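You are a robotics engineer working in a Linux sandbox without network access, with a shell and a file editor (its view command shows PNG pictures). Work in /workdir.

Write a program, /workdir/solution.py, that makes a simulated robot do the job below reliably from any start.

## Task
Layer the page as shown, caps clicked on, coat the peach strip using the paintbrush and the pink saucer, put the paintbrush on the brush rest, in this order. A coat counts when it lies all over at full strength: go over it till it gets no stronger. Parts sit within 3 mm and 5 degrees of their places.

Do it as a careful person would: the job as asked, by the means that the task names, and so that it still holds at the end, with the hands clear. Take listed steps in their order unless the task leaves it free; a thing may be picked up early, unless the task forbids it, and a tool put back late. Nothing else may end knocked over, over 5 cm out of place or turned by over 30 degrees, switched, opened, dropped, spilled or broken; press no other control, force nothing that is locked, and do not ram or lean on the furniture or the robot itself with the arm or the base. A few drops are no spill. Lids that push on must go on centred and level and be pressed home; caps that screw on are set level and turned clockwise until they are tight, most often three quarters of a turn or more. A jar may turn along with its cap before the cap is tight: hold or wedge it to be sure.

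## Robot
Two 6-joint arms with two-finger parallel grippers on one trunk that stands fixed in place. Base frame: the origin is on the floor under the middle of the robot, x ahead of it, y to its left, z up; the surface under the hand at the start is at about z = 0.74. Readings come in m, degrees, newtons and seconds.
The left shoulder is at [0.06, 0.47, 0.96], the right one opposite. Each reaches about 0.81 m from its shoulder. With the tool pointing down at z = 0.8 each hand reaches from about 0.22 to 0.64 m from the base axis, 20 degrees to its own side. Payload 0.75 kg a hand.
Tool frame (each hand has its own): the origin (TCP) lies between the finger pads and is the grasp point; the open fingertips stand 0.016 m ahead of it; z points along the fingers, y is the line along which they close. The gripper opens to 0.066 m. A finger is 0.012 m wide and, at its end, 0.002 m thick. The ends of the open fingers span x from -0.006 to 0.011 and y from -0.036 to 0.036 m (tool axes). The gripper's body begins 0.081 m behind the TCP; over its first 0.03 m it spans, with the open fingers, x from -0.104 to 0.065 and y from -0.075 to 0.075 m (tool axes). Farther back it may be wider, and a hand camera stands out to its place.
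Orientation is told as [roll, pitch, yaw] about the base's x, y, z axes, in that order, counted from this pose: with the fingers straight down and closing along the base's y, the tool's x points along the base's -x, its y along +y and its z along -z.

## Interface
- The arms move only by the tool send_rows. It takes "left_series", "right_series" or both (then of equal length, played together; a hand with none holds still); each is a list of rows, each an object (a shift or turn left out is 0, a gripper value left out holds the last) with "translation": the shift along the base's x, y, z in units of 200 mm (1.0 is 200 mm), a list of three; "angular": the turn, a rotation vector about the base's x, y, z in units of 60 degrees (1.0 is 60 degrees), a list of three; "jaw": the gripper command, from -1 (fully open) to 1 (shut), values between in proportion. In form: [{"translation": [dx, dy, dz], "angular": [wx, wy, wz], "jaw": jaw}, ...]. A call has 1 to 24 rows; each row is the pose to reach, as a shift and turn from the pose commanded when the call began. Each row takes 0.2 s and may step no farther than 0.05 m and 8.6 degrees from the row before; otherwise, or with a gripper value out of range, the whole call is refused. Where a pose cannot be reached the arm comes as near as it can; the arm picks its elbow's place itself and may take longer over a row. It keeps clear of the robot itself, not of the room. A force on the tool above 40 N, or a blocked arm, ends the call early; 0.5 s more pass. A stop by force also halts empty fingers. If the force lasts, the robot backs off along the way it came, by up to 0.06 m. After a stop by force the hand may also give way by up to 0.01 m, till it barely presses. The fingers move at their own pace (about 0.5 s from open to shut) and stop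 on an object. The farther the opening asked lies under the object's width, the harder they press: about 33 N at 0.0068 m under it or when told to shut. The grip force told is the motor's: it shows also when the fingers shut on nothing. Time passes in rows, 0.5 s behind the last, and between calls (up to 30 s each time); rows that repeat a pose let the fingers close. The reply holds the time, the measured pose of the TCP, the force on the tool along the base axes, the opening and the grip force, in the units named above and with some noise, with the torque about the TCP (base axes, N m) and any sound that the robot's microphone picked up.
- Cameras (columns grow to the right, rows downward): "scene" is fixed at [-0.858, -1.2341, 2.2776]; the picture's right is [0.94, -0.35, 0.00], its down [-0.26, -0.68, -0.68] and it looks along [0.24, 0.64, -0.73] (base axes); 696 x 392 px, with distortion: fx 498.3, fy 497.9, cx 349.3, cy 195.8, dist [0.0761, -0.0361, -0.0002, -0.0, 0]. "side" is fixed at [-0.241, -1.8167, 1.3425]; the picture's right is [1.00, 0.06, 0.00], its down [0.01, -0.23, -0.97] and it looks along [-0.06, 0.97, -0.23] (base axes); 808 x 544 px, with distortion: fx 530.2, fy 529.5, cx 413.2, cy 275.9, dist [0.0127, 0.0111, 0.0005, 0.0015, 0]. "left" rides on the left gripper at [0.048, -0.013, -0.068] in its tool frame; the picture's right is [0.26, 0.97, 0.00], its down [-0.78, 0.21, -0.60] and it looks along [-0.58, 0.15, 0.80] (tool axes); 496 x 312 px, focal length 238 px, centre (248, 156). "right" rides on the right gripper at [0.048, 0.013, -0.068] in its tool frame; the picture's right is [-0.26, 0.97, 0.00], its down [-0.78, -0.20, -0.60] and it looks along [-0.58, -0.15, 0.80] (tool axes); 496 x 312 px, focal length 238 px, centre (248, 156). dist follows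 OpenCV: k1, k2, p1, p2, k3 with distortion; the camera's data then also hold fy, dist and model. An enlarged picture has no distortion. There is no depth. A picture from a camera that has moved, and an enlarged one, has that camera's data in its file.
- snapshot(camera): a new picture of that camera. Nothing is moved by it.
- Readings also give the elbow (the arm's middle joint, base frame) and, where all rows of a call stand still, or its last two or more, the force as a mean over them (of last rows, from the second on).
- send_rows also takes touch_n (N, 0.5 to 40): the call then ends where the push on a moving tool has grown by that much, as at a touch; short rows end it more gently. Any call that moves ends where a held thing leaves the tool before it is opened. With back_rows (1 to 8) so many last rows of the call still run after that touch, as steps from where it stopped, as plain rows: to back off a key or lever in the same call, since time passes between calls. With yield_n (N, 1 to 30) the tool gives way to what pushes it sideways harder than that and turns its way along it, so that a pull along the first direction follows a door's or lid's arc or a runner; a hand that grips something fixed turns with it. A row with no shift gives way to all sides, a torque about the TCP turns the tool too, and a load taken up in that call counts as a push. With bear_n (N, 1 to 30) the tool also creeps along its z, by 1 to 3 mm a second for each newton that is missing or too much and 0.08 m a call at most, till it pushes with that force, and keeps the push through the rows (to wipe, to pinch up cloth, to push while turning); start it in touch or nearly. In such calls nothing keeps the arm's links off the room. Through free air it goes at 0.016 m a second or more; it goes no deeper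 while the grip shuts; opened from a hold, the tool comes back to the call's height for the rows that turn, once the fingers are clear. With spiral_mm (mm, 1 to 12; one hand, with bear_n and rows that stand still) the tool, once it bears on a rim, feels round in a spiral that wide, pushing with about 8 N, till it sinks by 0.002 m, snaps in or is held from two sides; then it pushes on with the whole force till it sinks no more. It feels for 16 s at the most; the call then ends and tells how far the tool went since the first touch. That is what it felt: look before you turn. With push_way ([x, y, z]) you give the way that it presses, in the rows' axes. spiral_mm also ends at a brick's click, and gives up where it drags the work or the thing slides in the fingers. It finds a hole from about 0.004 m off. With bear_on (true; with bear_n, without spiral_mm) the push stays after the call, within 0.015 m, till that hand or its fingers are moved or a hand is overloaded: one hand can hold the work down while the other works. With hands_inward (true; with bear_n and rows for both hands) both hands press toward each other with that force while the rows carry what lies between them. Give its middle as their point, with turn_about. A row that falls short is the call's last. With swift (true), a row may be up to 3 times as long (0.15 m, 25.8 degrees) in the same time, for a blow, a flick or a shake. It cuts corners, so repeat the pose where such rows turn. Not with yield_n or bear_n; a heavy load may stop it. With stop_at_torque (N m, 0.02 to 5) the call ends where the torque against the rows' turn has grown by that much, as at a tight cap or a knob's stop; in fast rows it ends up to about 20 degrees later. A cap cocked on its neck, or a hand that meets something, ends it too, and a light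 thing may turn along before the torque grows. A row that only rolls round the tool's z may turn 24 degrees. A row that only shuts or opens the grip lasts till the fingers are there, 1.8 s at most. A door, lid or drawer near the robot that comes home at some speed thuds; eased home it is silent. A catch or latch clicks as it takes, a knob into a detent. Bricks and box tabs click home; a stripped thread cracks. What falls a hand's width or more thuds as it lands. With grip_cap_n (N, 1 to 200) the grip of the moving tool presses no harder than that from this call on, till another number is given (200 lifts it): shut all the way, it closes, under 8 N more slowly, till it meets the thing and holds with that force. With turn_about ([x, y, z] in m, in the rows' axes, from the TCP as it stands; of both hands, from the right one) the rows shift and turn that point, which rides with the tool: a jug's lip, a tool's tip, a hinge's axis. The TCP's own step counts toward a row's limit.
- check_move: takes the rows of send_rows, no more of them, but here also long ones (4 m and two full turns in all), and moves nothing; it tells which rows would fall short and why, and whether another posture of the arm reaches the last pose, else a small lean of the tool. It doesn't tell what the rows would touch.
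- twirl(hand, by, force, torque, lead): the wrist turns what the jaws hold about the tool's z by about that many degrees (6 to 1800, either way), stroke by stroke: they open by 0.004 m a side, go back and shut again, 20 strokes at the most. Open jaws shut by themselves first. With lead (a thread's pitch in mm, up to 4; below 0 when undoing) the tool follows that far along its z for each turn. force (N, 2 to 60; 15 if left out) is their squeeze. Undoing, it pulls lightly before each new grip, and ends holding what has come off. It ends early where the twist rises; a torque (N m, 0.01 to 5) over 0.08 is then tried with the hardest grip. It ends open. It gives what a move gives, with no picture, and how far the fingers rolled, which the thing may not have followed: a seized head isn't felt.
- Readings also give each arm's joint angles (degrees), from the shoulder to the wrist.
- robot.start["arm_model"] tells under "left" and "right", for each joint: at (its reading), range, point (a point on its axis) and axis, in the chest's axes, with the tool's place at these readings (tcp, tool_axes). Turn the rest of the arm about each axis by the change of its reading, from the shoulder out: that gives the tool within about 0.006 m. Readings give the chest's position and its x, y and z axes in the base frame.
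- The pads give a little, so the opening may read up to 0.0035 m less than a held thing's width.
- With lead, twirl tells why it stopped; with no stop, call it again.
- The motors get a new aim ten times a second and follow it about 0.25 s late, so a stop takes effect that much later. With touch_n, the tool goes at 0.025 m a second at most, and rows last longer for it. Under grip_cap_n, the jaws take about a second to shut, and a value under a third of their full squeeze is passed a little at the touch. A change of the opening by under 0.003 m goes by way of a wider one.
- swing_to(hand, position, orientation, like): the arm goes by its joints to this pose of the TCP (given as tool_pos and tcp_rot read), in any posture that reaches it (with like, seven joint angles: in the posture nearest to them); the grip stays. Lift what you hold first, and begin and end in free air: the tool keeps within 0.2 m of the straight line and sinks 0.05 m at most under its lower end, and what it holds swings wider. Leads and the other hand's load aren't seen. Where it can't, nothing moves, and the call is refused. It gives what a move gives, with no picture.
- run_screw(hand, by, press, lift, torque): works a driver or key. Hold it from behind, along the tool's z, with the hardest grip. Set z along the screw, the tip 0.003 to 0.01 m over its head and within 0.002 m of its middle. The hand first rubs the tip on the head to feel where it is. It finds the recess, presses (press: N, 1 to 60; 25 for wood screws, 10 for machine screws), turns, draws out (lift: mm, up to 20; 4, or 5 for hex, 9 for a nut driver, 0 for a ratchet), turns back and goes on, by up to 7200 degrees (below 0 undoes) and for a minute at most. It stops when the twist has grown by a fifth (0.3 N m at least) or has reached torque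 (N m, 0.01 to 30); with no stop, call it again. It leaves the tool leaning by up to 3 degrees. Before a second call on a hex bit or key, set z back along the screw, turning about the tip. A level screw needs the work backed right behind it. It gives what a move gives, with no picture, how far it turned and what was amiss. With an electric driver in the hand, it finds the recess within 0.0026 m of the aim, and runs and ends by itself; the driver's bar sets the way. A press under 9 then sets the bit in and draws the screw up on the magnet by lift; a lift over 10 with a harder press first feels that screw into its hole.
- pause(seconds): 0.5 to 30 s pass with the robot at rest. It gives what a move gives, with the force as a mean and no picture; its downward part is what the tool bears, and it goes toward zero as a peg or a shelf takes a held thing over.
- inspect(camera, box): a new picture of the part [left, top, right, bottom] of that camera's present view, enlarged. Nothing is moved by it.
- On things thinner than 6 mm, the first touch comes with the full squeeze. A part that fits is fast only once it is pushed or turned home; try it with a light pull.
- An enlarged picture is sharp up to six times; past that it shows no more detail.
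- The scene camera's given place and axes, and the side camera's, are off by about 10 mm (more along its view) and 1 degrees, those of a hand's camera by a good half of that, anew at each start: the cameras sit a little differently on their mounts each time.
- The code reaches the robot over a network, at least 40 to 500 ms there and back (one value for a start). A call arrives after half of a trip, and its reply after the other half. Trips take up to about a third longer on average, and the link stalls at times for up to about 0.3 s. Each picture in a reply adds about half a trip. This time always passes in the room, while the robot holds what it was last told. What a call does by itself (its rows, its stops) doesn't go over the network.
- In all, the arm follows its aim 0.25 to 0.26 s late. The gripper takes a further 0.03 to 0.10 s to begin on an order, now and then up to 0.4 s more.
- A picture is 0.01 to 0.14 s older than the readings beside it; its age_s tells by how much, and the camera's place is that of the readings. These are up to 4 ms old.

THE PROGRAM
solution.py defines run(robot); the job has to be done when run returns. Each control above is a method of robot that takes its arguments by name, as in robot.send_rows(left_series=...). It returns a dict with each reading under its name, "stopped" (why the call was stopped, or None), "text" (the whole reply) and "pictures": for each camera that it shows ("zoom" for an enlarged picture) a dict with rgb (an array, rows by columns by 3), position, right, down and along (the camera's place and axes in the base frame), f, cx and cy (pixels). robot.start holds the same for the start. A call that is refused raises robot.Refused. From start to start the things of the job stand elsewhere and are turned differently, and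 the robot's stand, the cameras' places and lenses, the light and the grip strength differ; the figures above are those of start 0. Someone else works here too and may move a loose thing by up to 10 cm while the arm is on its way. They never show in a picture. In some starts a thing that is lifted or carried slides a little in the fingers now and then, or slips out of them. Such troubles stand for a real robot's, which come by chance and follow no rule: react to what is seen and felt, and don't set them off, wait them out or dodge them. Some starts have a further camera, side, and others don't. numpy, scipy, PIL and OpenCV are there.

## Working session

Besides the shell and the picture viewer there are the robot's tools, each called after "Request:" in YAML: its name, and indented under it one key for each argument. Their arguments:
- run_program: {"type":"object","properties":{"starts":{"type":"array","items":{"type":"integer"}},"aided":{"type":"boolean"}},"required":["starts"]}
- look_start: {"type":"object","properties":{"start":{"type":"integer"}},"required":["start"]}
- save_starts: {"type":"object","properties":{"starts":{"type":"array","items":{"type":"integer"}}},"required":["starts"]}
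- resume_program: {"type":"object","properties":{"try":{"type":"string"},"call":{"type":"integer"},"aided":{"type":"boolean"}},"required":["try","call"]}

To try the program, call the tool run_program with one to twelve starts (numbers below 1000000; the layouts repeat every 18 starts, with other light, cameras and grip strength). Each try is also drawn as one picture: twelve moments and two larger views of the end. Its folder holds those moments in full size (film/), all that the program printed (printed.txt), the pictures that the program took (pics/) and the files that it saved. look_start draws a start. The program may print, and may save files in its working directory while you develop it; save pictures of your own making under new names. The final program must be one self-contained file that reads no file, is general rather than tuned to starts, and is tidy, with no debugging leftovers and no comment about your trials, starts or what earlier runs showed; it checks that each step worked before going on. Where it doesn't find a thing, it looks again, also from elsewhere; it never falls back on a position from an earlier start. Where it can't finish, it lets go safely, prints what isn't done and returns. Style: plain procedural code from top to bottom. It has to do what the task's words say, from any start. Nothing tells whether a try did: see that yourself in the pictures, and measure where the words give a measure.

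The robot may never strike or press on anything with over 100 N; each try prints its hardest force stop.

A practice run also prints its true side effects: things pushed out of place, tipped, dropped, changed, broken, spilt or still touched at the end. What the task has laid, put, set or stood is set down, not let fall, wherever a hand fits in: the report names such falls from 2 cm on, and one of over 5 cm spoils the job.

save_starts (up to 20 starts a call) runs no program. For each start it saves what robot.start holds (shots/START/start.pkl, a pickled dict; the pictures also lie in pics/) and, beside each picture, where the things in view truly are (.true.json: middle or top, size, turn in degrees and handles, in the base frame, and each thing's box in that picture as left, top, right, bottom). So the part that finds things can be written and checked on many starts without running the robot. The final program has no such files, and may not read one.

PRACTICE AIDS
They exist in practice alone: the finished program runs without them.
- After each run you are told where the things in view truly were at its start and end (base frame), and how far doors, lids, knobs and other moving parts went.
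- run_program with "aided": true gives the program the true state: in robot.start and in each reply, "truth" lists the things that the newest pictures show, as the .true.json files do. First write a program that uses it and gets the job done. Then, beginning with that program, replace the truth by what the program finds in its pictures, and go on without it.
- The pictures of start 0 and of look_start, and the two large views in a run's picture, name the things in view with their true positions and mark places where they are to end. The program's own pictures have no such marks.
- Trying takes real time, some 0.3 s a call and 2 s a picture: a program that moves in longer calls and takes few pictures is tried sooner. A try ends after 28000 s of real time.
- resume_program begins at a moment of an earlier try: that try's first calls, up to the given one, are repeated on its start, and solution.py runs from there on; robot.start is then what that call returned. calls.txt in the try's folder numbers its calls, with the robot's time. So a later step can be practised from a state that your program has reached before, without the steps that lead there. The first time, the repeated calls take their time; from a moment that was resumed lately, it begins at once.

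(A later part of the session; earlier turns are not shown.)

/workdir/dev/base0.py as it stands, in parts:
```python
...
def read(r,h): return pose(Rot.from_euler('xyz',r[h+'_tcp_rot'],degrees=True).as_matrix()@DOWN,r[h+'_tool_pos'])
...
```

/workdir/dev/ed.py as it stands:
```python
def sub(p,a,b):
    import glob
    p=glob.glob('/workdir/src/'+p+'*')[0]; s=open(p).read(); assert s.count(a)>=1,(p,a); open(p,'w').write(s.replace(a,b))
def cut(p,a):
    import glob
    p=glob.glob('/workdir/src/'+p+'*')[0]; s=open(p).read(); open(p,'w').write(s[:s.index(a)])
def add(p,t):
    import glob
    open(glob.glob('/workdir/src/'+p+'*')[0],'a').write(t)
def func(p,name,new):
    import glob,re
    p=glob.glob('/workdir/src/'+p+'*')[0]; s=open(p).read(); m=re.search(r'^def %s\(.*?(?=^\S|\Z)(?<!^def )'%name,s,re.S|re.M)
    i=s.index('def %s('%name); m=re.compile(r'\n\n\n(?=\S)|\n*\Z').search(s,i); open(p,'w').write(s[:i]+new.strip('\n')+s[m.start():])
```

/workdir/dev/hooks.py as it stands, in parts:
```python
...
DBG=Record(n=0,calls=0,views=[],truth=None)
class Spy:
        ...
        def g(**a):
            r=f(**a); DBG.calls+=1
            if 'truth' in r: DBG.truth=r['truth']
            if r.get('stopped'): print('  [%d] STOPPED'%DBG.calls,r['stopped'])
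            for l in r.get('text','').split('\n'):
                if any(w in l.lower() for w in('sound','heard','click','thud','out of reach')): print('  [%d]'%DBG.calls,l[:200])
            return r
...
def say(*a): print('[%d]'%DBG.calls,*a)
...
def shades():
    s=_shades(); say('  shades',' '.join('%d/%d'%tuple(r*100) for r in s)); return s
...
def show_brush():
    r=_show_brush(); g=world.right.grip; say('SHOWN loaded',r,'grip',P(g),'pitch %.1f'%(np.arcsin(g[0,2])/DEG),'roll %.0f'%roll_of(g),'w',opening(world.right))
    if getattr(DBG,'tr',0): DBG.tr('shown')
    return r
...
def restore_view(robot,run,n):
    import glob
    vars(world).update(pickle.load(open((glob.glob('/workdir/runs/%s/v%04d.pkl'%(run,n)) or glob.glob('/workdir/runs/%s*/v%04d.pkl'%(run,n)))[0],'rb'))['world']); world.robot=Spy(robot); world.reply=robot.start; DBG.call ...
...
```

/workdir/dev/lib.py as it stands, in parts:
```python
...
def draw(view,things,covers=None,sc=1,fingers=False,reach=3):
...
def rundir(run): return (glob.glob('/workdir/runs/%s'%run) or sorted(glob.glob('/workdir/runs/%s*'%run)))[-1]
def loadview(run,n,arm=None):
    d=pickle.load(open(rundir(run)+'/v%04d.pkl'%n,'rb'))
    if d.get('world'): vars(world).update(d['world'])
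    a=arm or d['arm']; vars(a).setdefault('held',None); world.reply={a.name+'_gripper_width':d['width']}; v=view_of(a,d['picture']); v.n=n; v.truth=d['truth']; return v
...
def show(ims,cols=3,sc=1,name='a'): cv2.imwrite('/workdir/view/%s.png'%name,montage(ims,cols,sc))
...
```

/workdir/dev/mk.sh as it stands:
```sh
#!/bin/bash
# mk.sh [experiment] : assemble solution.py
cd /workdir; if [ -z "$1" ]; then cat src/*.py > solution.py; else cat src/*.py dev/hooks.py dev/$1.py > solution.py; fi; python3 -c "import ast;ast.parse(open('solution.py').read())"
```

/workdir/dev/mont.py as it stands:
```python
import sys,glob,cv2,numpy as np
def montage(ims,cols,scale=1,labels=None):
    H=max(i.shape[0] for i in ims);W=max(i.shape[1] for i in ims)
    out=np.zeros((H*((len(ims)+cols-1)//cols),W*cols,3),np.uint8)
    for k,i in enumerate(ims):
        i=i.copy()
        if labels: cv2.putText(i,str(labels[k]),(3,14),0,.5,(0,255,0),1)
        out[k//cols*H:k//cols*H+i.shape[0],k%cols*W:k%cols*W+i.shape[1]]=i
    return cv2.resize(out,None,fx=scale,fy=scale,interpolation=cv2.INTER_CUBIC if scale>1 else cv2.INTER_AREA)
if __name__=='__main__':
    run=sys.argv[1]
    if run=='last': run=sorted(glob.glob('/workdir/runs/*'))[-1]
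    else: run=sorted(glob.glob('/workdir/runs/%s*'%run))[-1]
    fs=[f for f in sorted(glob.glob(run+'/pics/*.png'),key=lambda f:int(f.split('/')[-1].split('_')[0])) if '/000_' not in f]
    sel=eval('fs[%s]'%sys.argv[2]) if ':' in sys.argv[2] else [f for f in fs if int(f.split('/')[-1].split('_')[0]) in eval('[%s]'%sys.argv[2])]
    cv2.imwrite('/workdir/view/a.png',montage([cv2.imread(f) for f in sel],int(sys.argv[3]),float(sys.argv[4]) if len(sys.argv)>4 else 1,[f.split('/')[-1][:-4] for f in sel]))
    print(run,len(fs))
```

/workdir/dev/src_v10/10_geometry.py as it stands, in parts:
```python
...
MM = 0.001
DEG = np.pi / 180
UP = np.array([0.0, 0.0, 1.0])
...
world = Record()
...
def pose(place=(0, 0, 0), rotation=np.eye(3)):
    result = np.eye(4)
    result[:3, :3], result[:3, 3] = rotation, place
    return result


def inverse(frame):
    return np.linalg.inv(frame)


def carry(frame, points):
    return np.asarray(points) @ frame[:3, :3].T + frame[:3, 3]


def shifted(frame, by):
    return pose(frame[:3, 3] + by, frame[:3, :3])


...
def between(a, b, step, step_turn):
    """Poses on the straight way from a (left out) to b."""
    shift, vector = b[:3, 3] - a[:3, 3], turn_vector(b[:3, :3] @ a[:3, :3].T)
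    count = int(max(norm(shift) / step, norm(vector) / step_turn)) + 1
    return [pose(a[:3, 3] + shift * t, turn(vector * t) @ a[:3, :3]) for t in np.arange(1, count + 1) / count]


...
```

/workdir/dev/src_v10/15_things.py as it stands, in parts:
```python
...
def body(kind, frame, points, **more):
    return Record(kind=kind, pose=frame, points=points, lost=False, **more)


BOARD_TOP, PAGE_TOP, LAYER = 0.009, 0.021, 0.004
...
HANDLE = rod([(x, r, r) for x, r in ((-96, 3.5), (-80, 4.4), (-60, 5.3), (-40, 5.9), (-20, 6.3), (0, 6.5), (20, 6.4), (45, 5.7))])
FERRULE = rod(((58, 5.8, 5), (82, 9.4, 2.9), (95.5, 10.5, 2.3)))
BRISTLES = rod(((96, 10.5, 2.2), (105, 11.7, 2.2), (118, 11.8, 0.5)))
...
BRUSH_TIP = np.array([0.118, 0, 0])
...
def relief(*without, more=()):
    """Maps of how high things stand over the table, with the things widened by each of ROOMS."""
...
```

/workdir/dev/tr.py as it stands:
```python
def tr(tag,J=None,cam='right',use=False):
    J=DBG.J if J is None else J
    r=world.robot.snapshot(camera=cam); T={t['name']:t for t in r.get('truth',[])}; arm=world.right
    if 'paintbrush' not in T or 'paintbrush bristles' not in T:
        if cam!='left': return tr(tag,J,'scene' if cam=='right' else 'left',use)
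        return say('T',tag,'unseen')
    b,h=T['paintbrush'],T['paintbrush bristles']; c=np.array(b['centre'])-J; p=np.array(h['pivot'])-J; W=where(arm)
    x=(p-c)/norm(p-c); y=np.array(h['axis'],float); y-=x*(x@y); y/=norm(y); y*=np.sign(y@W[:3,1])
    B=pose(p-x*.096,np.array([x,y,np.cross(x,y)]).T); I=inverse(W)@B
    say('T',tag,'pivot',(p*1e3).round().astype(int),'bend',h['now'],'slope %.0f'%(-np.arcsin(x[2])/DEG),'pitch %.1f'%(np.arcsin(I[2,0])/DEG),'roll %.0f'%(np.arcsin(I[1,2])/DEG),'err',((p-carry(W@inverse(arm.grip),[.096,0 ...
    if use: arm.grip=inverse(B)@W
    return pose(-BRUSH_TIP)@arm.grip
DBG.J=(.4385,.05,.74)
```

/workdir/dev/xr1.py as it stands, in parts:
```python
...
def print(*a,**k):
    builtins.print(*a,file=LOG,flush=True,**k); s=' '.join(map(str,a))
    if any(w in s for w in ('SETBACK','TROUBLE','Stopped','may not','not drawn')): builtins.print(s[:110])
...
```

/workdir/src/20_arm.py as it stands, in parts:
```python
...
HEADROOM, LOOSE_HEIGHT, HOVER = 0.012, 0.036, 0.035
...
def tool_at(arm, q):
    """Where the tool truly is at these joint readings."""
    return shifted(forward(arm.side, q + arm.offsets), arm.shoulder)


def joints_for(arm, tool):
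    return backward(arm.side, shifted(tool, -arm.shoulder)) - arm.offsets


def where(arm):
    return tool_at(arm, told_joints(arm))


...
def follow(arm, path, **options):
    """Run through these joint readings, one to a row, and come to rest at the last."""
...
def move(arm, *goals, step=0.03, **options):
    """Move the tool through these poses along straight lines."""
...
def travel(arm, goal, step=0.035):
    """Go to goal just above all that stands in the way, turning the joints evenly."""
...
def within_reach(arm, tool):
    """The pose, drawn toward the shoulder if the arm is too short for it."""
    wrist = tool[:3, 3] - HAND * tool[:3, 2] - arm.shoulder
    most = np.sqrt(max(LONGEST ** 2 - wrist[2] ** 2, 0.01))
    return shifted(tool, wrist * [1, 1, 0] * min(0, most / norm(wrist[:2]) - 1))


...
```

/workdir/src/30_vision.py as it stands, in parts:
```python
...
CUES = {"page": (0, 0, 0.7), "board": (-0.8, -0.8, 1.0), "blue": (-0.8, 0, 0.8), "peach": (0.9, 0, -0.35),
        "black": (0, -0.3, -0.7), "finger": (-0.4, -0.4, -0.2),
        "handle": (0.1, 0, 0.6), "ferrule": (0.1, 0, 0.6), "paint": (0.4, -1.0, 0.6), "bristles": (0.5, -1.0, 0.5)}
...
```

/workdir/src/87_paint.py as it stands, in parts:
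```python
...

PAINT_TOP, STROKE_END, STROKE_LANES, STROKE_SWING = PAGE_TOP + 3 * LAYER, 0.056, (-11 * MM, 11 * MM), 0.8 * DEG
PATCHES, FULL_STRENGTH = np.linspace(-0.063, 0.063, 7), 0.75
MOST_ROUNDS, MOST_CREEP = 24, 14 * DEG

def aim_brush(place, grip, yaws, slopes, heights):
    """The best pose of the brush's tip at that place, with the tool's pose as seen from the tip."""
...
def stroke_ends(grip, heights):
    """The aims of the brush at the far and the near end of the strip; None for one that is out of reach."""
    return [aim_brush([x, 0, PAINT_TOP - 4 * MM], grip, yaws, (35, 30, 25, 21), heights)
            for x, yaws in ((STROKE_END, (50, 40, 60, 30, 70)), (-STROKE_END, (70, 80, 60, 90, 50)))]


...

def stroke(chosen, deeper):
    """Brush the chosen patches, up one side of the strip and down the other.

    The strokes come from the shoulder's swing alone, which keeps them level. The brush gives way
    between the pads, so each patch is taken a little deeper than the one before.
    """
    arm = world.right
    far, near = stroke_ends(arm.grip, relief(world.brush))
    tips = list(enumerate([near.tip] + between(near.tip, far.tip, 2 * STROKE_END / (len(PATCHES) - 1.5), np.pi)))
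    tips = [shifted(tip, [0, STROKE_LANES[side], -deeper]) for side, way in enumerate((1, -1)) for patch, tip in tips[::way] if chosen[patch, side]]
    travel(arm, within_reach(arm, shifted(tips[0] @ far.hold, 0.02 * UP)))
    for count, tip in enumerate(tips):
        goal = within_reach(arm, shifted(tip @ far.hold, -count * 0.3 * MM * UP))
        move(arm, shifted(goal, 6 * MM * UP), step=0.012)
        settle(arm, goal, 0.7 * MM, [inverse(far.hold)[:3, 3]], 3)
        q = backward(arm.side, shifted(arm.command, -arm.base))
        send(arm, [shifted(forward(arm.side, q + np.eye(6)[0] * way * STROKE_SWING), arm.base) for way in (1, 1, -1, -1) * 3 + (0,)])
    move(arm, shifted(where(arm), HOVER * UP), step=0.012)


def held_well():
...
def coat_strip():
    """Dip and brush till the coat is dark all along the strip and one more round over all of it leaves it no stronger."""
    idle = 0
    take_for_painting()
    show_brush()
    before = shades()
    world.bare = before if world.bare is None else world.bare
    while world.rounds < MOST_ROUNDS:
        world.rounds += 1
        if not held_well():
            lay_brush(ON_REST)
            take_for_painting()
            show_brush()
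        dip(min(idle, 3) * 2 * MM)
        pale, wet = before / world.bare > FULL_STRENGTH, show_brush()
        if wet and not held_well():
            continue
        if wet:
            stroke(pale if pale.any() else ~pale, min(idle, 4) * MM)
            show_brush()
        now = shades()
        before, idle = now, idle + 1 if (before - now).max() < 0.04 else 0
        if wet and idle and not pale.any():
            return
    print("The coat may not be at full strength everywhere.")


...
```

```bash
cd /workdir/dev; cat tr.py > x37.py; cat >> x37.py <<'E'
locate=_locate
def zig(side,way,rate,sink0,spacing=.0035):
    arm = world.right
    far, near = stroke_ends(arm.grip, relief(world.brush))
    tips = ([near.tip] + between(near.tip, far.tip, spacing, np.pi))[::way]
    goals=[within_reach(arm,shifted(tip,[0,STROKE_LANES[side],.004-sink0-rate*c*spacing])@far.hold) for c,tip in enumerate(tips)]
    travel(arm, shifted(goals[0], 0.02 * UP)); move(arm,goals[0],step=.005)
    say('e',((where(arm)-goals[0])[:3,3]*1e3).round(1))
    follow(arm,[joints_for(arm,g)+np.eye(6)[0]*STROKE_SWING*(-1)**c for c,g in enumerate(goals) for _ in(0,1)])
    say('e',((where(arm)-goals[-1])[:3,3]*1e3).round(1)); tr('end',cam='left')
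    move(arm, shifted(where(arm), HOVER * UP), step=0.012)
def run(robot):
    restore_view(robot,'081_start111',511); DBG.deep=0; DBG.J=(.5395,.05,.74); DBG.tr=tr
    arm=world.right; arm.source.grip=arm.grip
    show_brush()
    zig(0,-1,.06,.002); show_brush(); shades()
    zig(1,1,.07,.004); show_brush(); shades()
E
./mk.sh x37
```

```text
(no output)
```

Request:
resume_program:
  try: "081_start111"
  call: 511
  aided: true

```text
start 111: the program ran to its end; ended at 1062 s after 28 calls; force stops 0; side effects: page brush is still touched; picture: runs/092_start111/film.png
truly, at the start (base frame, m): blue strip middle [0.54, 0.275, 0.763], turned -90.0 degrees; blue strip middle [0.54, -0.1, 0.763], turned -90.0 degrees; black strip middle [0.54, 0.355, 0.763], turned -90.0 degrees; black strip middle [0.54, 0.425, 0.763], turned -90.0 degrees; peach strip middle [0.54, 0.188, 0.763], turned -90.0 degrees; post cap middle [0.555, -0.377, 0.747], turned 3.0 degrees; post cap middle [0.545, -0.157, 0.755], turned 103.0 degrees; post cap middle [0.36, -0.288, 0.746], turned 61.0 degrees; post cap middle [0.416, -0.14, 0.755], turned 175.0 degrees; post cap middle [0.621, -0.222, 0.755], turned -116.0 degrees; paintbrush middle [0.517, -0.187, 0.756], turned -36.0 degrees; pink saucer middle [0.665, -0.299, 0.755], turned 25.0 degrees; brush rest top [0.515, -0.185, 0.765], turned 90.0 degrees; journal with brass posts middle [0.54, 0.05, 0.765], turned -90.0 degrees; brown work board middle [0.54, 0.05, 0.755], turned -90.0 degrees
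truly, at the end (base frame, m): blue strip middle [0.539, 0.091, 0.763], turned -90.0 degrees; blue strip middle [0.54, 0.011, 0.763], turned -90.0 degrees; black strip middle [0.54, 0.091, 0.767], turned -90.0 degrees; black strip middle [0.54, 0.011, 0.767], turned -90.0 degrees; peach strip middle [0.538, 0.051, 0.771], turned -90.0 degrees; post cap middle [0.453, 0.051, 0.78], turned 156.0 degrees; post cap middle [0.625, 0.051, 0.78], turned -13.0 degrees; post cap middle [0.625, 0.011, 0.776], turned 165.0 degrees; post cap middle [0.453, 0.091, 0.776], turned 76.0 degrees; post cap middle [0.625, 0.091, 0.776], turned -177.0 degrees; post cap middle [0.453, 0.011, 0.776], turned -75.0 degrees; paintbrush middle [0.47, -0.097, 0.849], turned 20.0 degrees; pink saucer middle [0.665, -0.298, 0.755], turned 25.0 degrees; brush rest top [0.515, -0.185, 0.765], turned 90.0 degrees; paintbrush bristles middle [0.562, -0.064, 0.812], turned to 0.1 degrees (shut -45.0, open 45.0); journal with brass posts middle [0.539, 0.051, 0.765], turned -90.0 degrees
truly, parts that move: paintbrush bristles turns from -45 (shut) to 45 (open) degrees: 0.1 at the start, -13.1 to 0.1 on the way, 0.1 at the end
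  [513] sight left True [-0.8  2.9 -0.4  0.3  0.   0. ] left [-0.8  2.9 -0.3  0.3  0.   0. ]
[514] SHOWN loaded True grip [-19   1   2] pitch 49.7 roll -30 w 0.0086
[515] T shown pivot [  12 -116   69] bend 0.1 slope 24 pitch 49.7 roll -29 err [-0.4  0.2 -1.5]
[517] e [-0.8  0.1  2.2]
[520] e [ 7.1 -7.6  0.1]
[521] T end pivot [-53 -34  41] bend -10.8 slope 32 pitch 46.4 roll -29 err [-0.1  2.1  4.1]
  [524] sight left True [-0.1  3.  -0.3  0.3 -0.  -0.1] left [-0.2  2.9 -0.3  0.3 -0.  -0.1]
[525] SHOWN loaded True grip [-18   1   3] pitch 45.7 roll -30 w 0.0086
[526] T shown pivot [  13 -116   73] bend 0.1 slope 22 pitch 46.6 roll -29 err [ 0.2 -1.2 -2. ]
[527]   shades 101/100 66/98 64/97 95/103 56/96 70/95 96/100
[529] e [-0.1  0.5  2.1]
[532] e [ 7.3 -7.1  0.6]
[533] T end pivot [52 -8 38] bend -12.1 slope 26 pitch 41.7 roll -29 err [-0.1  3.7  5.1]
  [536] sight left True [-1.2  2.7 -0.4  0.2  0.1  0.1] left [-1.2  2.7 -0.4  0.2  0.1  0.1]
[537] SHOWN loaded True grip [-18   2   3] pitch 41.0 roll -30 w 0.0086
[538] T shown pivot [  16 -117   75] bend 0.1 slope 21 pitch 41.5 roll -29 err [-0.2 -1.1 -1.8]
[539]   shades 96/61 66/59 63/63 95/103 56/96 69/95 96/100
```

```bash
cd /workdir/dev; python3 - <<'E'
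from ed import *
sub('87','''PAINT_TOP, STROKE_END, STROKE_LANES, STROKE_SWING = PAGE_TOP + 3 * LAYER, 0.056, (-11 * MM, 11 * MM), 0.8 * DEG''','''PAINT_TOP, STROKE_END, STROKE_LANES = PAGE_TOP + 3 * LAYER, 0.058, (-11 * MM, 11 * MM)
STROKE_SINKS, STROKE_SWING = np.array([3.5, 12]) * MM, np.array([0.8, 0, 0, 0, 0, 0]) * DEG''')
sub('87','aim_brush([x, 0, PAINT_TOP - 4 * MM], grip,','aim_brush([x, 0, PAINT_TOP - STROKE_SINKS.mean()], grip,')
func('87','stroke','''
def stroke(chosen, deeper):
    """Brush the chosen patches with short strokes, up one side of the strip and down the other.

    The brush gives way between the pads as it works, so the hand sinks all the while.
    """
    arm = world.right
    far, near = stroke_ends(arm.grip, relief(world.brush))
    tips = between(near.tip, far.tip, MM, DEG)
    spots = [(x, STROKE_LANES[side]) for side, way in ((1, 1), (0, -1)) for x in PATCHES[chosen[:, side]][::way]]
    spots = uniform_filter1d(np.repeat(spots, min(42 // len(spots), 12), axis=0), 3, axis=0)
    goals = []
    for (x, y), sink in zip(spots, np.linspace(*STROKE_SINKS + deeper, len(spots))):
        tip = min(tips, key=lambda tip: abs(tip[0, 3] - x))
        goals.append(within_reach(arm, pose([tip[0, 3], y, PAINT_TOP - sink], tip[:3, :3]) @ far.hold))
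    travel(arm, shifted(goals[0], 0.02 * UP))
    move(arm, goals[0], step=0.005)
    follow(arm, np.repeat([joints_for(arm, goal) + STROKE_SWING * (-1) ** i for i, goal in enumerate(goals)], 2, axis=0))
    move(arm, shifted(where(arm), HOVER * UP), step=0.012)
''')
sub('87','stroke(pale if pale.any() else ~pale, min(idle, 4) * MM)','stroke(pale if pale.any() else ~pale, min(idle, 3) * 1.5 * MM)')
E
cat > t73.py <<'E'
from lib import *
v=loadview('081_start111',511); arm=world.right
def travel(a,g,**k): print('travel',g[:3,3])
def move(a,g,**k): print('move',g[:3,3])
def follow(a,p): print(len(p)); print(np.array([carry(tool_at(a,q)@inverse(a.grip),BRUSH_TIP) for q in p[::2]]).T.round(3))
def where(a): return np.eye(4)
stroke(np.ones((7,2),bool),0)
c=np.zeros((7,2),bool); c[0,0]=c[6,1]=True; stroke(c,.001)
E
python3 t73.py; ./mk.sh x36
```

```text
Traceback (most recent call last):
  File "/workdir/dev/t73.py", line 7, in <module>
    stroke(np.ones((7,2),bool),0)
    ~~~~~~^^^^^^^^^^^^^^^^^^^^^^^
  File "<string>", line 1852, in stroke
  File "<string>", line 433, in travel
  File "<string>", line 427, in laden_hand
  File "<string>", line 340, in opening
KeyError: 'right_gripper_width'
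```

```bash
cd /workdir/dev; sed -i 's/^from lib import \*/exec(open("lib.py").read())/' t73.py; python3 t73.py
```

```text
travel [-0.0959 -0.0924  0.129 ]
move [-0.0959 -0.0924  0.109 ]
84
[[-0.064 -0.05  -0.063 -0.042 -0.05  -0.028 -0.036 -0.014 -0.022 -0.    -0.007  0.015  0.007  0.029  0.021  0.043  0.035  0.056  0.049  0.065  0.051  0.065  0.051  0.063  0.042  0.049  0.028  0.035
   0.014  0.021  0.     0.008 -0.015 -0.007 -0.028 -0.021 -0.042 -0.035 -0.056 -0.049 -0.064 -0.05 ]
 [ 0.017  0.005  0.017  0.005  0.017  0.005  0.017  0.005  0.017  0.004  0.018  0.004  0.018  0.004  0.018  0.004  0.018  0.004  0.018  0.003  0.011 -0.011 -0.004 -0.018 -0.004 -0.018 -0.004 -0.018
  -0.004 -0.018 -0.004 -0.018 -0.004 -0.018 -0.005 -0.017 -0.005 -0.017 -0.005 -0.017 -0.005 -0.017]
 [ 0.03   0.029  0.029  0.029  0.029  0.028  0.028  0.028  0.028  0.028  0.027  0.027  0.027  0.027  0.027  0.026  0.026  0.026  0.026  0.026  0.025  0.025  0.025  0.025  0.025  0.024  0.024  0.024
   0.024  0.023  0.023  0.023  0.023  0.023  0.022  0.022  0.022  0.022  0.022  0.021  0.021  0.021]]
move [0.    0.    0.035]
travel [ 0.0019 -0.0842  0.128 ]
move [ 0.0019 -0.0842  0.108 ]
48
[[ 0.051  0.065  0.051  0.065  0.051  0.065  0.051  0.065  0.051  0.065  0.051  0.029 -0.029 -0.05  -0.064 -0.05  -0.064 -0.05  -0.064 -0.05  -0.064 -0.05  -0.064 -0.05 ]
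 [ 0.018  0.003  0.018  0.003  0.018  0.003  0.018  0.003  0.018  0.003  0.018 -0.003  0.003 -0.017 -0.005 -0.017 -0.005 -0.017 -0.005 -0.017 -0.005 -0.017 -0.005 -0.017]
 [ 0.028  0.028  0.028  0.027  0.027  0.027  0.026  0.026  0.026  0.025  0.025  0.024  0.024  0.024  0.023  0.023  0.023  0.022  0.022  0.021  0.021  0.021  0.02   0.02 ]]
move [0.    0.    0.035]
```

Request:
resume_program:
  try: "081_start111"
  call: 511
  aided: true

```text
start 111: the program ran to its end; ended at 1390 s after 152 calls; force stops 0; side effects: none; picture: runs/093_start111/film.png
truly, at the start (base frame, m): blue strip middle [0.54, 0.275, 0.763], turned -90.0 degrees; blue strip middle [0.54, -0.1, 0.763], turned -90.0 degrees; black strip middle [0.54, 0.355, 0.763], turned -90.0 degrees; black strip middle [0.54, 0.425, 0.763], turned -90.0 degrees; peach strip middle [0.54, 0.188, 0.763], turned -90.0 degrees; post cap middle [0.555, -0.377, 0.747], turned 3.0 degrees; post cap middle [0.545, -0.157, 0.755], turned 103.0 degrees; post cap middle [0.36, -0.288, 0.746], turned 61.0 degrees; post cap middle [0.416, -0.14, 0.755], turned 175.0 degrees; post cap middle [0.621, -0.222, 0.755], turned -116.0 degrees; paintbrush middle [0.517, -0.187, 0.756], turned -36.0 degrees; pink saucer middle [0.665, -0.299, 0.755], turned 25.0 degrees; brush rest top [0.515, -0.185, 0.765], turned 90.0 degrees; journal with brass posts middle [0.54, 0.05, 0.765], turned -90.0 degrees; brown work board middle [0.54, 0.05, 0.755], turned -90.0 degrees
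truly, at the end (base frame, m): blue strip middle [0.539, 0.091, 0.763], turned -90.0 degrees; blue strip middle [0.54, 0.011, 0.763], turned -90.0 degrees; black strip middle [0.54, 0.091, 0.767], turned -90.0 degrees; black strip middle [0.54, 0.011, 0.767], turned -90.0 degrees; peach strip middle [0.538, 0.051, 0.771], turned -90.0 degrees; post cap middle [0.453, 0.051, 0.78], turned 156.0 degrees; post cap middle [0.625, 0.051, 0.78], turned -13.0 degrees; post cap middle [0.625, 0.011, 0.776], turned 165.0 degrees; post cap middle [0.453, 0.091, 0.776], turned 76.0 degrees; post cap middle [0.625, 0.091, 0.776], turned -177.0 degrees; post cap middle [0.453, 0.011, 0.776], turned -75.0 degrees; paintbrush middle [0.516, -0.185, 0.77], turned 0.0 degrees; pink saucer middle [0.665, -0.298, 0.755], turned 25.0 degrees; brush rest top [0.515, -0.185, 0.765], turned 90.0 degrees
truly, parts that move: paintbrush bristles turns from -45 (shut) to 45 (open) degrees: 0.1 at the start, -13 to 0.1 on the way, 0.1 at the end
OWN loaded True grip [-18   2   3] pitch 38.0 roll -30 w 0.0086
[575] T shown pivot [  11 -118   67] bend 0.1 slope 25 pitch 38.1 roll -29 err [-0.1 -0.7 -1.8]
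[575] STROKE 5 0.0 [(50, 25, 1.6), (70, 35, 2.0)]
  [584] sight left True [-1.3  2.5 -0.3  0.2  0.1  0.1] left [-1.3  2.5 -0.2  0.2  0.1  0.1]
[585] SHOWN loaded True grip [-18   2   4] pitch 31.3 roll -30 w 0.0086
[586] T shown pivot [  17 -118   76] bend 0.1 slope 19 pitch 32.5 roll -29 err [-0.1 -2.2 -3.1]
[587]   shades 99/61 97/59 98/56 98/59 56/55 62/59 60/59
[588]   settle 1.0 mm 0
  [589] let go [ -41.1 -232.5   35.3] F [0.7, -0.2, 2.0] None w 0.0086 23.4
[594] TAKE right brush [ -24 -236   30] tilt 0 yaw -1 pitch 50 w 0.03 score 3.84
[598]   settle 0.9 mm 1
[601]   settle 0.1 mm 2
[602]   held 0.0087 [-3.7 -0.4  1.7  0.2 -0.3 -0.1]
  [605] sight left True [-0.3  2.7 -0.2  0.3  0.  -0. ] left [-0.3  2.6 -0.2  0.3  0.  -0. ]
[606] SHOWN loaded True grip [-19   3   4] pitch 50.4 roll -30 w 0.0087
[607] T shown pivot [  11 -117   69] bend 0.1 slope 27 pitch 51.6 roll -31 err [ 0.5 -0.9 -1.8]
  [609] sight right False [0. 0. 0. 0. 0. 0.] left [0. 0. 0. 0. 0. 0.]
  [617] sight left True [-0.2  2.6 -0.4  0.3 -0.  -0.1] left [-0.2  2.6 -0.4  0.2  0.  -0. ]
[618] SHOWN loaded True grip [-19   2   3] pitch 51.2 roll -30 w 0.0087
[619] T shown pivot [  12 -118   67] bend 0.1 slope 27 pitch 52.1 roll -30 err [-0.7 -0.6 -1.5]
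[619] STROKE 4 0.0 [(60, 35, 1.9), (70, 35, 2.0)]
  [628] sight left True [-0.7  2.4 -0.4  0.2  0.1  0. ] left [-0.7  2.4 -0.4  0.2  0.1  0. ]
[629] SHOWN loaded True grip [-21   2   4] pitch 45.4 roll -30 w 0.0086
[630] T shown pivot [  15 -115   78] bend 0.1 slope 19 pitch 45.2 roll -29 err [-2.  -1.5 -0.5]
[631]   shades 63/60 61/58 57/55 56/58 51/54 62/59 60/58
  [641] sight left True [-0.8  2.4 -0.5  0.2  0.1  0. ] left [-0.8  2.3 -0.4  0.2  0.1  0. ]
[642] SHOWN loaded True grip [-19   2   3] pitch 45.3 roll -30 w 0.0086
[643] T shown pivot [   8 -117   69] bend 0.1 slope 25 pitch 45.4 roll -29 err [-0.5  0.2 -1.5]
[643] STROKE 14 0.0 [(50, 30, 1.8), (70, 35, 2.0)]
  [652] sight left True [-0.7  2.3 -0.3  0.2  0.   0. ] left [-0.7  2.2 -0.3  0.2  0.1  0. ]
[653] SHOWN loaded True grip [-18   2   4] pitch 40.1 roll -30 w 0.0086
[654] T shown pivot [  15 -118   74] bend 0.1 slope 20 pitch 40.7 roll -29 err [-0.4 -2.2 -2.2]
[655]   shades 64/61 61/59 58/56 57/59 52/55 63/60 60/59
[656]   settle 1.1 mm 0
  [657] let go [ -41.8 -232.    36.3] F [0.0, -0.3, 1.5] None w 0.0086 23.1
```

```bash
cd /workdir; grep -v "sight\|settle\|loc \|T shown" runs/093_start111/printed.txt | cut -c1-150
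```

```text
[514] SHOWN loaded True grip [-19   1   2] pitch 49.7 roll -30 w 0.0086
[516]   shades 104/101 103/103 104/103 105/105 98/102 102/100 102/100
[527] SHOWN loaded True grip [-19   1   1] pitch 49.5 roll -30 w 0.0086
[528] STROKE 14 0.0 [(60, 35, 1.9), (70, 35, 2.0)]
[538] SHOWN loaded True grip [-17   1   3] pitch 43.9 roll -30 w 0.0086
[540]   shades 99/61 97/59 98/56 98/59 56/55 71/67 102/97
[551] SHOWN loaded True grip [-18   1   2] pitch 43.6 roll -30 w 0.0086
[552] STROKE 6 0.0 [(60, 30, 1.7), (70, 35, 2.0)]
[562] SHOWN loaded True grip [-19   2   3] pitch 38.1 roll -30 w 0.0086
[564]   shades 99/61 97/59 98/56 98/59 56/55 69/59 93/59
[574] SHOWN loaded True grip [-18   2   3] pitch 38.0 roll -30 w 0.0086
[575] STROKE 5 0.0 [(50, 25, 1.6), (70, 35, 2.0)]
[585] SHOWN loaded True grip [-18   2   4] pitch 31.3 roll -30 w 0.0086
[587]   shades 99/61 97/59 98/56 98/59 56/55 62/59 60/59
  [589] let go [ -41.1 -232.5   35.3] F [0.7, -0.2, 2.0] None w 0.0086 23.4
[594] TAKE right brush [ -24 -236   30] tilt 0 yaw -1 pitch 50 w 0.03 score 3.84
[602]   held 0.0087 [-3.7 -0.4  1.7  0.2 -0.3 -0.1]
[606] SHOWN loaded True grip [-19   3   4] pitch 50.4 roll -30 w 0.0087
[618] SHOWN loaded True grip [-19   2   3] pitch 51.2 roll -30 w 0.0087
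[619] STROKE 4 0.0 [(60, 35, 1.9), (70, 35, 2.0)]
[629] SHOWN loaded True grip [-21   2   4] pitch 45.4 roll -30 w 0.0086
[631]   shades 63/60 61/58 57/55 56/58 51/54 62/59 60/58
[642] SHOWN loaded True grip [-19   2   3] pitch 45.3 roll -30 w 0.0086
[643] STROKE 14 0.0 [(50, 30, 1.8), (70, 35, 2.0)]
[653] SHOWN loaded True grip [-18   2   4] pitch 40.1 roll -30 w 0.0086
[655]   shades 64/61 61/59 58/56 57/59 52/55 63/60 60/59
  [657] let go [ -41.8 -232.    36.3] F [0.0, -0.3, 1.5] None w 0.0086 23.1
```

```bash
cd /workdir/dev; cat > t74.py <<'E'
exec(open("lib.py").read())
ims=[]
for n in (527,538,551,562,574,585,618,629,642,653):
    d=pickle.load(open(rundir('093')+'/v%04d.pkl'%n,'rb')); im=d['picture']['rgb']; h,w=im.shape[:2]
    f=im.astype(np.float32); m=(f@np.float32(CUES['paint'])>30)
    im=im[...,::-1].copy(); cv2.putText(im,str(n),(3,14),0,.5,(0,255,255),1); ims.append(im); print(n,im.shape,m.sum(),f[m].mean(0))
show(ims,4,.7)
E
python3 t74.py
```

```text
527 (312, 496, 3) 4637 [251.0336 159.1848 211.8007]
538 (312, 496, 3) 4905 [250.2241 155.4644 205.84  ]
551 (312, 496, 3) 4865 [252.6401 180.5478 238.1893]
562 (312, 496, 3) 4767 [248.1754 155.8055 206.6297]
574 (312, 496, 3) 4770 [252.1279 168.6763 223.4753]
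585 (312, 496, 3) 4543 [245.9192 154.2595 205.2762]
618 (312, 496, 3) 4972 [245.4785 154.2955 204.5056]
629 (312, 496, 3) 4908 [251.7848 164.3303 217.3223]
642 (312, 496, 3) 4878 [252.2444 169.5824 224.4809]
653 (312, 496, 3) 4650 [250.923  159.7621 212.4383]
```

View /workdir/view/a.png

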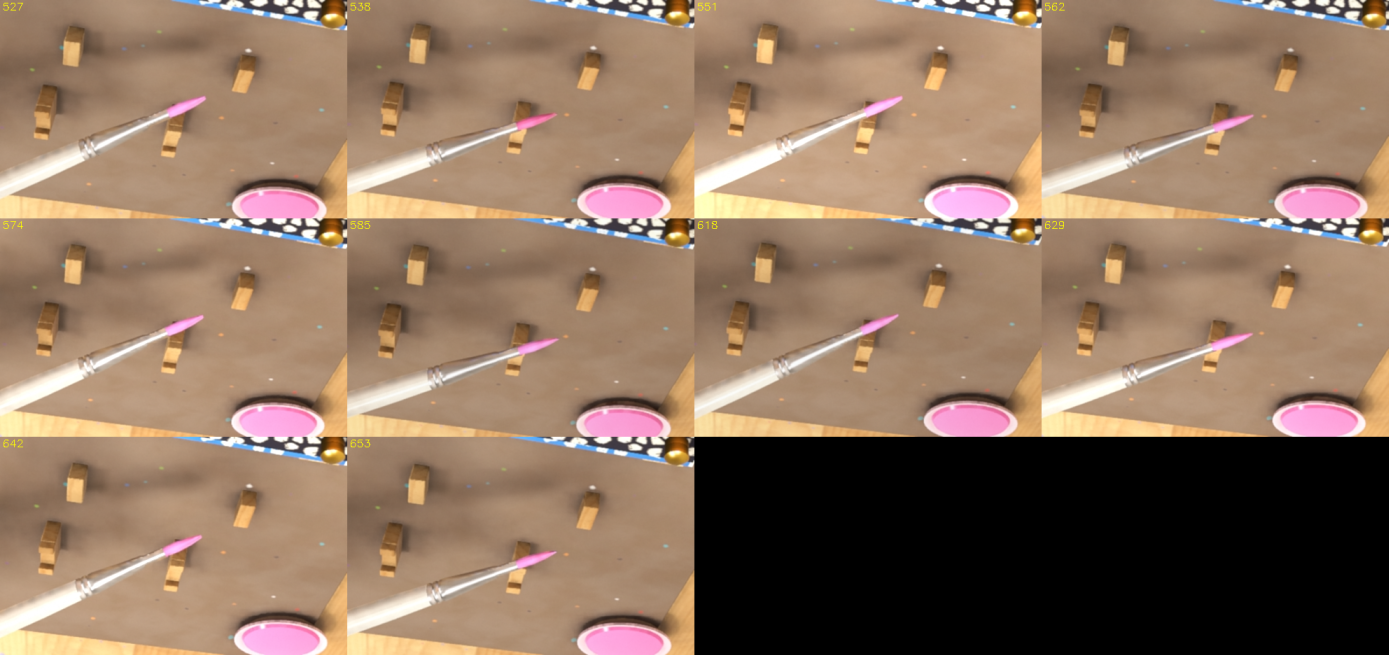

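```bash
cd /workdir/dev; python3 - <<'E'
from ed import *
func('87','stroke','''
def stroke(chosen, deeper):
    """Brush with short strokes up one side of the strip and down the other, from the first chosen patch to the last.

    The brush gives way between the pads as it works, so the hand sinks all the while.
    """
    arm = world.right
    far, near = stroke_ends(arm.grip, relief(world.brush))
    tips, goals = between(near.tip, far.tip, MM, DEG), []
    xs, ys = np.r_[PATCHES, PATCHES[::-1]], np.repeat(STROKE_LANES[::-1], len(PATCHES))
    first, last = np.flatnonzero(np.r_[chosen[:, 1], chosen[::-1, 0]])[[0, -1]]
    stations = np.arange(first - 1.5, last + 1.5, 0.3).clip(first, last)
    for station, sink in zip(stations, np.linspace(*STROKE_SINKS + deeper, len(stations))):
        x, y = (np.interp(station, range(len(xs)), values) for values in (xs, ys))
        tip = min(tips, key=lambda tip: abs(tip[0, 3] - x))
        goals.append(within_reach(arm, pose([tip[0, 3], y, PAINT_TOP - sink], tip[:3, :3]) @ far.hold))
    travel(arm, shifted(goals[0], 0.02 * UP))
    move(arm, goals[0], step=0.005)
    follow(arm, np.repeat([joints_for(arm, goal) + STROKE_SWING * (-1) ** i for i, goal in enumerate(goals)], 2, axis=0))
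    move(arm, shifted(where(arm), HOVER * UP), step=0.012)
''')
sub('87','MOST_ROUNDS, MOST_CREEP = 24, 14 * DEG','MOST_ROUNDS, MOST_CREEP = 20, 14 * DEG')
E
python3 t73.py; cd ..; sed -n '/STEP coat/,$p' runs/081_start106/log.txt | grep -v "sight\|settle\|let go" | cut -c1-130 | head -50
```

```text
travel [-0.0959 -0.0924  0.129 ]
move [-0.0959 -0.0924  0.109 ]
108
[[-0.064 -0.05  -0.064 -0.05  -0.064 -0.05  -0.064 -0.043 -0.052 -0.031 -0.039 -0.018 -0.027 -0.005 -0.014  0.008 -0.001  0.02   0.012  0.033  0.024  0.046  0.037  0.057  0.05   0.065  0.051  0.065
   0.051  0.065  0.045  0.053  0.033  0.04   0.02   0.028  0.007  0.015 -0.005  0.003 -0.018 -0.009 -0.03  -0.022 -0.043 -0.035 -0.055 -0.048 -0.064 -0.05  -0.064 -0.05  -0.064 -0.05 ]
 [ 0.017  0.005  0.017  0.005  0.017  0.005  0.017  0.005  0.017  0.005  0.017  0.005  0.017  0.004  0.018  0.004  0.018  0.004  0.018  0.004  0.018  0.004  0.018  0.004  0.018  0.003  0.012 -0.01
  -0.001 -0.019 -0.004 -0.018 -0.004 -0.018 -0.004 -0.018 -0.004 -0.018 -0.004 -0.018 -0.005 -0.017 -0.005 -0.017 -0.005 -0.017 -0.005 -0.017 -0.005 -0.017 -0.005 -0.017 -0.005 -0.017]
 [ 0.03   0.029  0.029  0.029  0.029  0.029  0.029  0.028  0.028  0.028  0.028  0.028  0.028  0.027  0.027  0.027  0.027  0.027  0.027  0.026  0.026  0.026  0.026  0.026  0.026  0.025  0.025  0.025
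   0.025  0.025  0.025  0.025  0.024  0.024  0.024  0.024  0.024  0.024  0.023  0.023  0.023  0.023  0.023  0.023  0.022  0.022  0.022  0.022  0.022  0.022  0.021  0.021  0.021  0.021]]
move [0.    0.    0.035]
travel [ 0.0019 -0.0842  0.128 ]
move [ 0.0019 -0.0842  0.108 ]
68
[[ 0.051  0.065  0.051  0.065  0.051  0.065  0.051  0.065  0.051  0.065  0.045  0.053  0.033  0.04   0.02   0.028  0.007  0.015 -0.005  0.003 -0.018 -0.009 -0.03  -0.022 -0.043 -0.035 -0.055 -0.048
  -0.064 -0.05  -0.064 -0.05  -0.064 -0.05 ]
 [ 0.018  0.003  0.018  0.003  0.018  0.003  0.012 -0.01  -0.001 -0.019 -0.004 -0.018 -0.004 -0.018 -0.004 -0.018 -0.004 -0.018 -0.004 -0.018 -0.005 -0.017 -0.005 -0.017 -0.005 -0.017 -0.005 -0.017
  -0.005 -0.017 -0.005 -0.017 -0.005 -0.017]
 [ 0.028  0.028  0.028  0.028  0.027  0.027  0.027  0.027  0.026  0.026  0.026  0.026  0.025  0.025  0.025  0.025  0.024  0.024  0.024  0.024  0.023  0.023  0.023  0.023  0.022  0.022  0.022  0.022
   0.021  0.021  0.021  0.021  0.02   0.02 ]]
move [0.    0.    0.035]
[384] STEP coat_strip [] t=684
[384] TAKE right brush [  39 -541    7] tilt 1 yaw 0 pitch 13 w 0.03 score 3.74
[387]   loc see_before_g brush [ 1.7  0.8  0.2 -0.1  0.1 -0.2] 94 0.73 True
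[390]   held 0.0116 [-1.1  0.8  0.5  0.1  0.1  0.2]
[394] SETBACK the paintbrush sits badly in the fingers
  [395] STOPPED stopped in row 11 (right hand): the held thing left the tool; the commanded pose is now the measured one
[396] SETBACK something has slipped from the fingers
[404] FIND brush True [ -46 -197   16] -4 1
[404] TAKE right brush [ -46 -197   16] tilt 1 yaw -3 pitch 28 w 0.03 score 3.59
[406]   loc see_before_g brush [-0.1 -0.5  0.2 -0.1 -0.1 -0.2] 73 0.66 True
[409]   held 0.0116 [ 0.1 -0.6 -0.3  0.2 -0.1  0.1]
[413] SHOWN loaded False grip [14 -7 12] pitch 27.7 roll 30 w 0.0116
[414] T shown pivot [  12 -115   72] bend -0.1 slope 23 pitch 27.9 roll 26 err [ 0.6  0.1 -0.1]
[421]   loc see_brush brush [ 1.  -1.5  0.9  4.8 -0.5  0.2] 106 0.92 True
[421]   loc see_brush brush [ 0.5 -0.6  1.2 -8.  -0.2  0.7] 90 0.78 True
[421]   loc see_brush brush [ 0.7 -3.6  0.   2.2 -0.3  0.1] 92 0.82 True
[421] TAKE right brush [  -7 -152   26] tilt 0 yaw 0 pitch 49 w 0.03 score 4.37
[423]   loc see_before_g brush [ 0.5 -0.2  0.3  0.  -0.2  0. ] 68 0.73 True
[426]   held 0.0109 [ 0.9 -0.2  0.2 -0.  -0.2 -0. ]
[430] SHOWN loaded False grip [-20   0   7] pitch 49.1 roll 0 w 0.0109
[431] T shown pivot [  10 -113   71] bend -0.1 slope 24 pitch 49.6 roll 4 err [ 0.1  1.3 -0.8]
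[432]   shades 105/101 108/104 111/104 111/109 102/106 106/101 103/99
[434]   loc dip saucer [-0.8 -0.   0.   0.1 -0.  -0. ] 66 0.86 True
[441] SHOWN loaded True grip [-21   0   7] pitch 49.1 roll 0 w 0.0109
[442] T shown pivot [  11 -113   71] bend -0.1 slope 25 pitch 49.5 roll 3 err [-0.8  1.8 -0.8]
[442] STROKE [-0.063  0.063] 0.0 [(50, 35, 1.9), (70, 35, 2.0)]
[452] SHOWN loaded True grip [-22   4   6] pitch 43.3 roll -30 w 0.0082
[453] T shown pivot [  19 -114   80] bend -0.1 slope 19 pitch 43.6 roll -29 err [1.5 0.3 0.2]
[454]   shades 105/100 107/104 111/104 111/108 100/105 104/101 101/97
[456]   loc dip saucer [ 0.3  0.1  0.   0.1 -0.   0. ] 68 0.87 True
[463] SHOWN loaded True grip [-24   3   6] pitch 43.1 roll -30 w 0.0082
[464] T shown pivot [  15 -116   70] bend -0.1 slope 25 pitch 43.5 roll -29 err [ 0.3 -0.  -0.2]
[464] STROKE [-0.063  0.063] 0.001 [(60, 35, 1.9), (70, 35, 2.0)]
[474] SHOWN loaded True grip [-24   3   5] pitch 40.3 roll -30 w 0.0082
[475] T shown pivot [  16 -116   75] bend -0.1 slope 22 pitch 40.5 roll -29 err [ 1.8 -1.3 -0.7]
[476]   shades 105/100 107/104 110/103 110/108 100/103 102/98 96/93
[478]   loc dip saucer [ 0.2 -0.3  0.   0.1 -0.  -0. ] 68 0.87 True
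[485] SHOWN loaded True grip [-24   3   6] pitch 40.6 roll -30 w 0.0082
[486] T shown pivot [  12 -114   70] bend -0.1 slope 25 pitch 39.9 roll -28 err [0.7 1.9 0.8]
[486] STROKE [-0.063  0.063] 0.0 [(60, 35, 1.9), (70, 35, 2.0)]
[496] SHOWN loaded True grip [-23   3   5] pitch 38.0 roll -30 w 0.0082
[497] T shown pivot [  14 -115   74] bend -0.1 slope 23 pitch 38.5 roll -28 err [ 0.6 -0.6 -0.8]
[498]   shades 101/95 103/62 104/55 102/59 95/88 89/83 60/56
[500]   loc dip saucer [ 0.  -0.   0.   0.1 -0.   0. ] 62 0.85 True
[507] SHOWN loaded True grip [-25   3   5] pitch 40.6 roll -30 w 0.0082
[508] T shown pivot [  13 -114   66] bend -0.1 slope 27 pitch 40.3 roll -29 err [1.3 0.8 0.5]
[508] STROKE [-0.063  0.042] 0.0 [(60, 35, 1.9), (70, 35, 2.0)]
[518] SHOWN loaded True grip [-25   3   5] pitch 38.6 roll -30 w 0.0082
[519] T shown pivot [  14 -116   75] bend -0.1 slope 23 pitch 38.3 roll -28 err [ 1.1 -0.7 -0.1]
[520]   shades 102/60 103/58 104/56 102/59 95/55 89/60 60/56
```

```bash
cd /workdir/dev; python3 - <<'E'
from ed import *
sub('87','(-11 * MM, 11 * MM)','(-13 * MM, 10 * MM)')
E
cat > t75.py <<'E'
exec(open("lib.py").read())
ims=[]
for n in (387,393,394):
    try: v=loadview('081_start106',n)
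    except Exception as e: print(n,e); continue
    ims.append(draw(v,[body('b',world.brush.pose,p) for p in(HANDLE,FERRULE,BRISTLES)])); print(n,[(t['name'],t.get('centre'),t.get('yaw'),t.get('tilt')) for t in v.truth if 'paintb' in t['name']])
show(ims,3,1)
E
python3 t75.py; sed -n '/STEP coat/,$p' ../runs/081_start106/log.txt | head -16 | cut -c1-150; grep -n "^39[0-6]\|^ *39[0-6]" ../runs/081_start106/calls.txt | cut -c1-200
```

```text
387 [('paintbrush', [0.53, -0.489, 0.747], 0.0, 1), ('paintbrush bristles', [0.635, -0.489, 0.745], None, None)]
393 [('paintbrush', [0.419, -0.096, 0.848], 20.0, 50), ('paintbrush bristles', [0.49, -0.07, 0.776], None, None)]
394 [('paintbrush', [0.419, -0.096, 0.848], 20.0, 50), ('paintbrush bristles', [0.49, -0.07, 0.775], None, None)]
[384] STEP coat_strip [] t=684
[384] TAKE right brush [  39 -541    7] tilt 1 yaw 0 pitch 13 w 0.03 score 3.74
  [387] sight right False [0. 0. 0. 0. 0. 0.] left [0. 0. 0. 0. 0. 0.]
[387]   loc see_before_g brush [ 1.7  0.8  0.2 -0.1  0.1 -0.2] 94 0.73 True
[388]   settle 1.0 mm 0
[389]   settle 0.7 mm 0
[390]   held 0.0116 [-1.1  0.8  0.5  0.1  0.1  0.2]
[394] SETBACK the paintbrush sits badly in the fingers
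  [395] STOPPED stopped in row 11 (right hand): the held thing left the tool; the commanded pose is now the measured one
[396] SETBACK something has slipped from the fingers
  [401] sight right True [-2.4  0.7 -0.3  0.3  0.3 -0.1] left [-2.4  0.6 -0.4  0.2  0.3 -0.1]
[404] FIND brush True [ -46 -197   16] -4 1
[404] TAKE right brush [ -46 -197   16] tilt 1 yaw -3 pitch 28 w 0.03 score 3.59
  [406] sight right False [0. 0. 0. 0. 0. 0.] left [0. 0. 0. 0. 0. 0.]
[406]   loc see_before_g brush [-0.1 -0.5  0.2 -0.1 -0.1 -0.2] 73 0.66 True
[407]   settle 0.2 mm 0
390:390 699.9 s send_rows
391:391 705.0 s send_rows
392:392 709.6 s send_rows
393:393 709.8 s snapshot
394:394 710.4 s inspect
395:395 714.2 s send_rows
396:396 715.2 s swing_to
```

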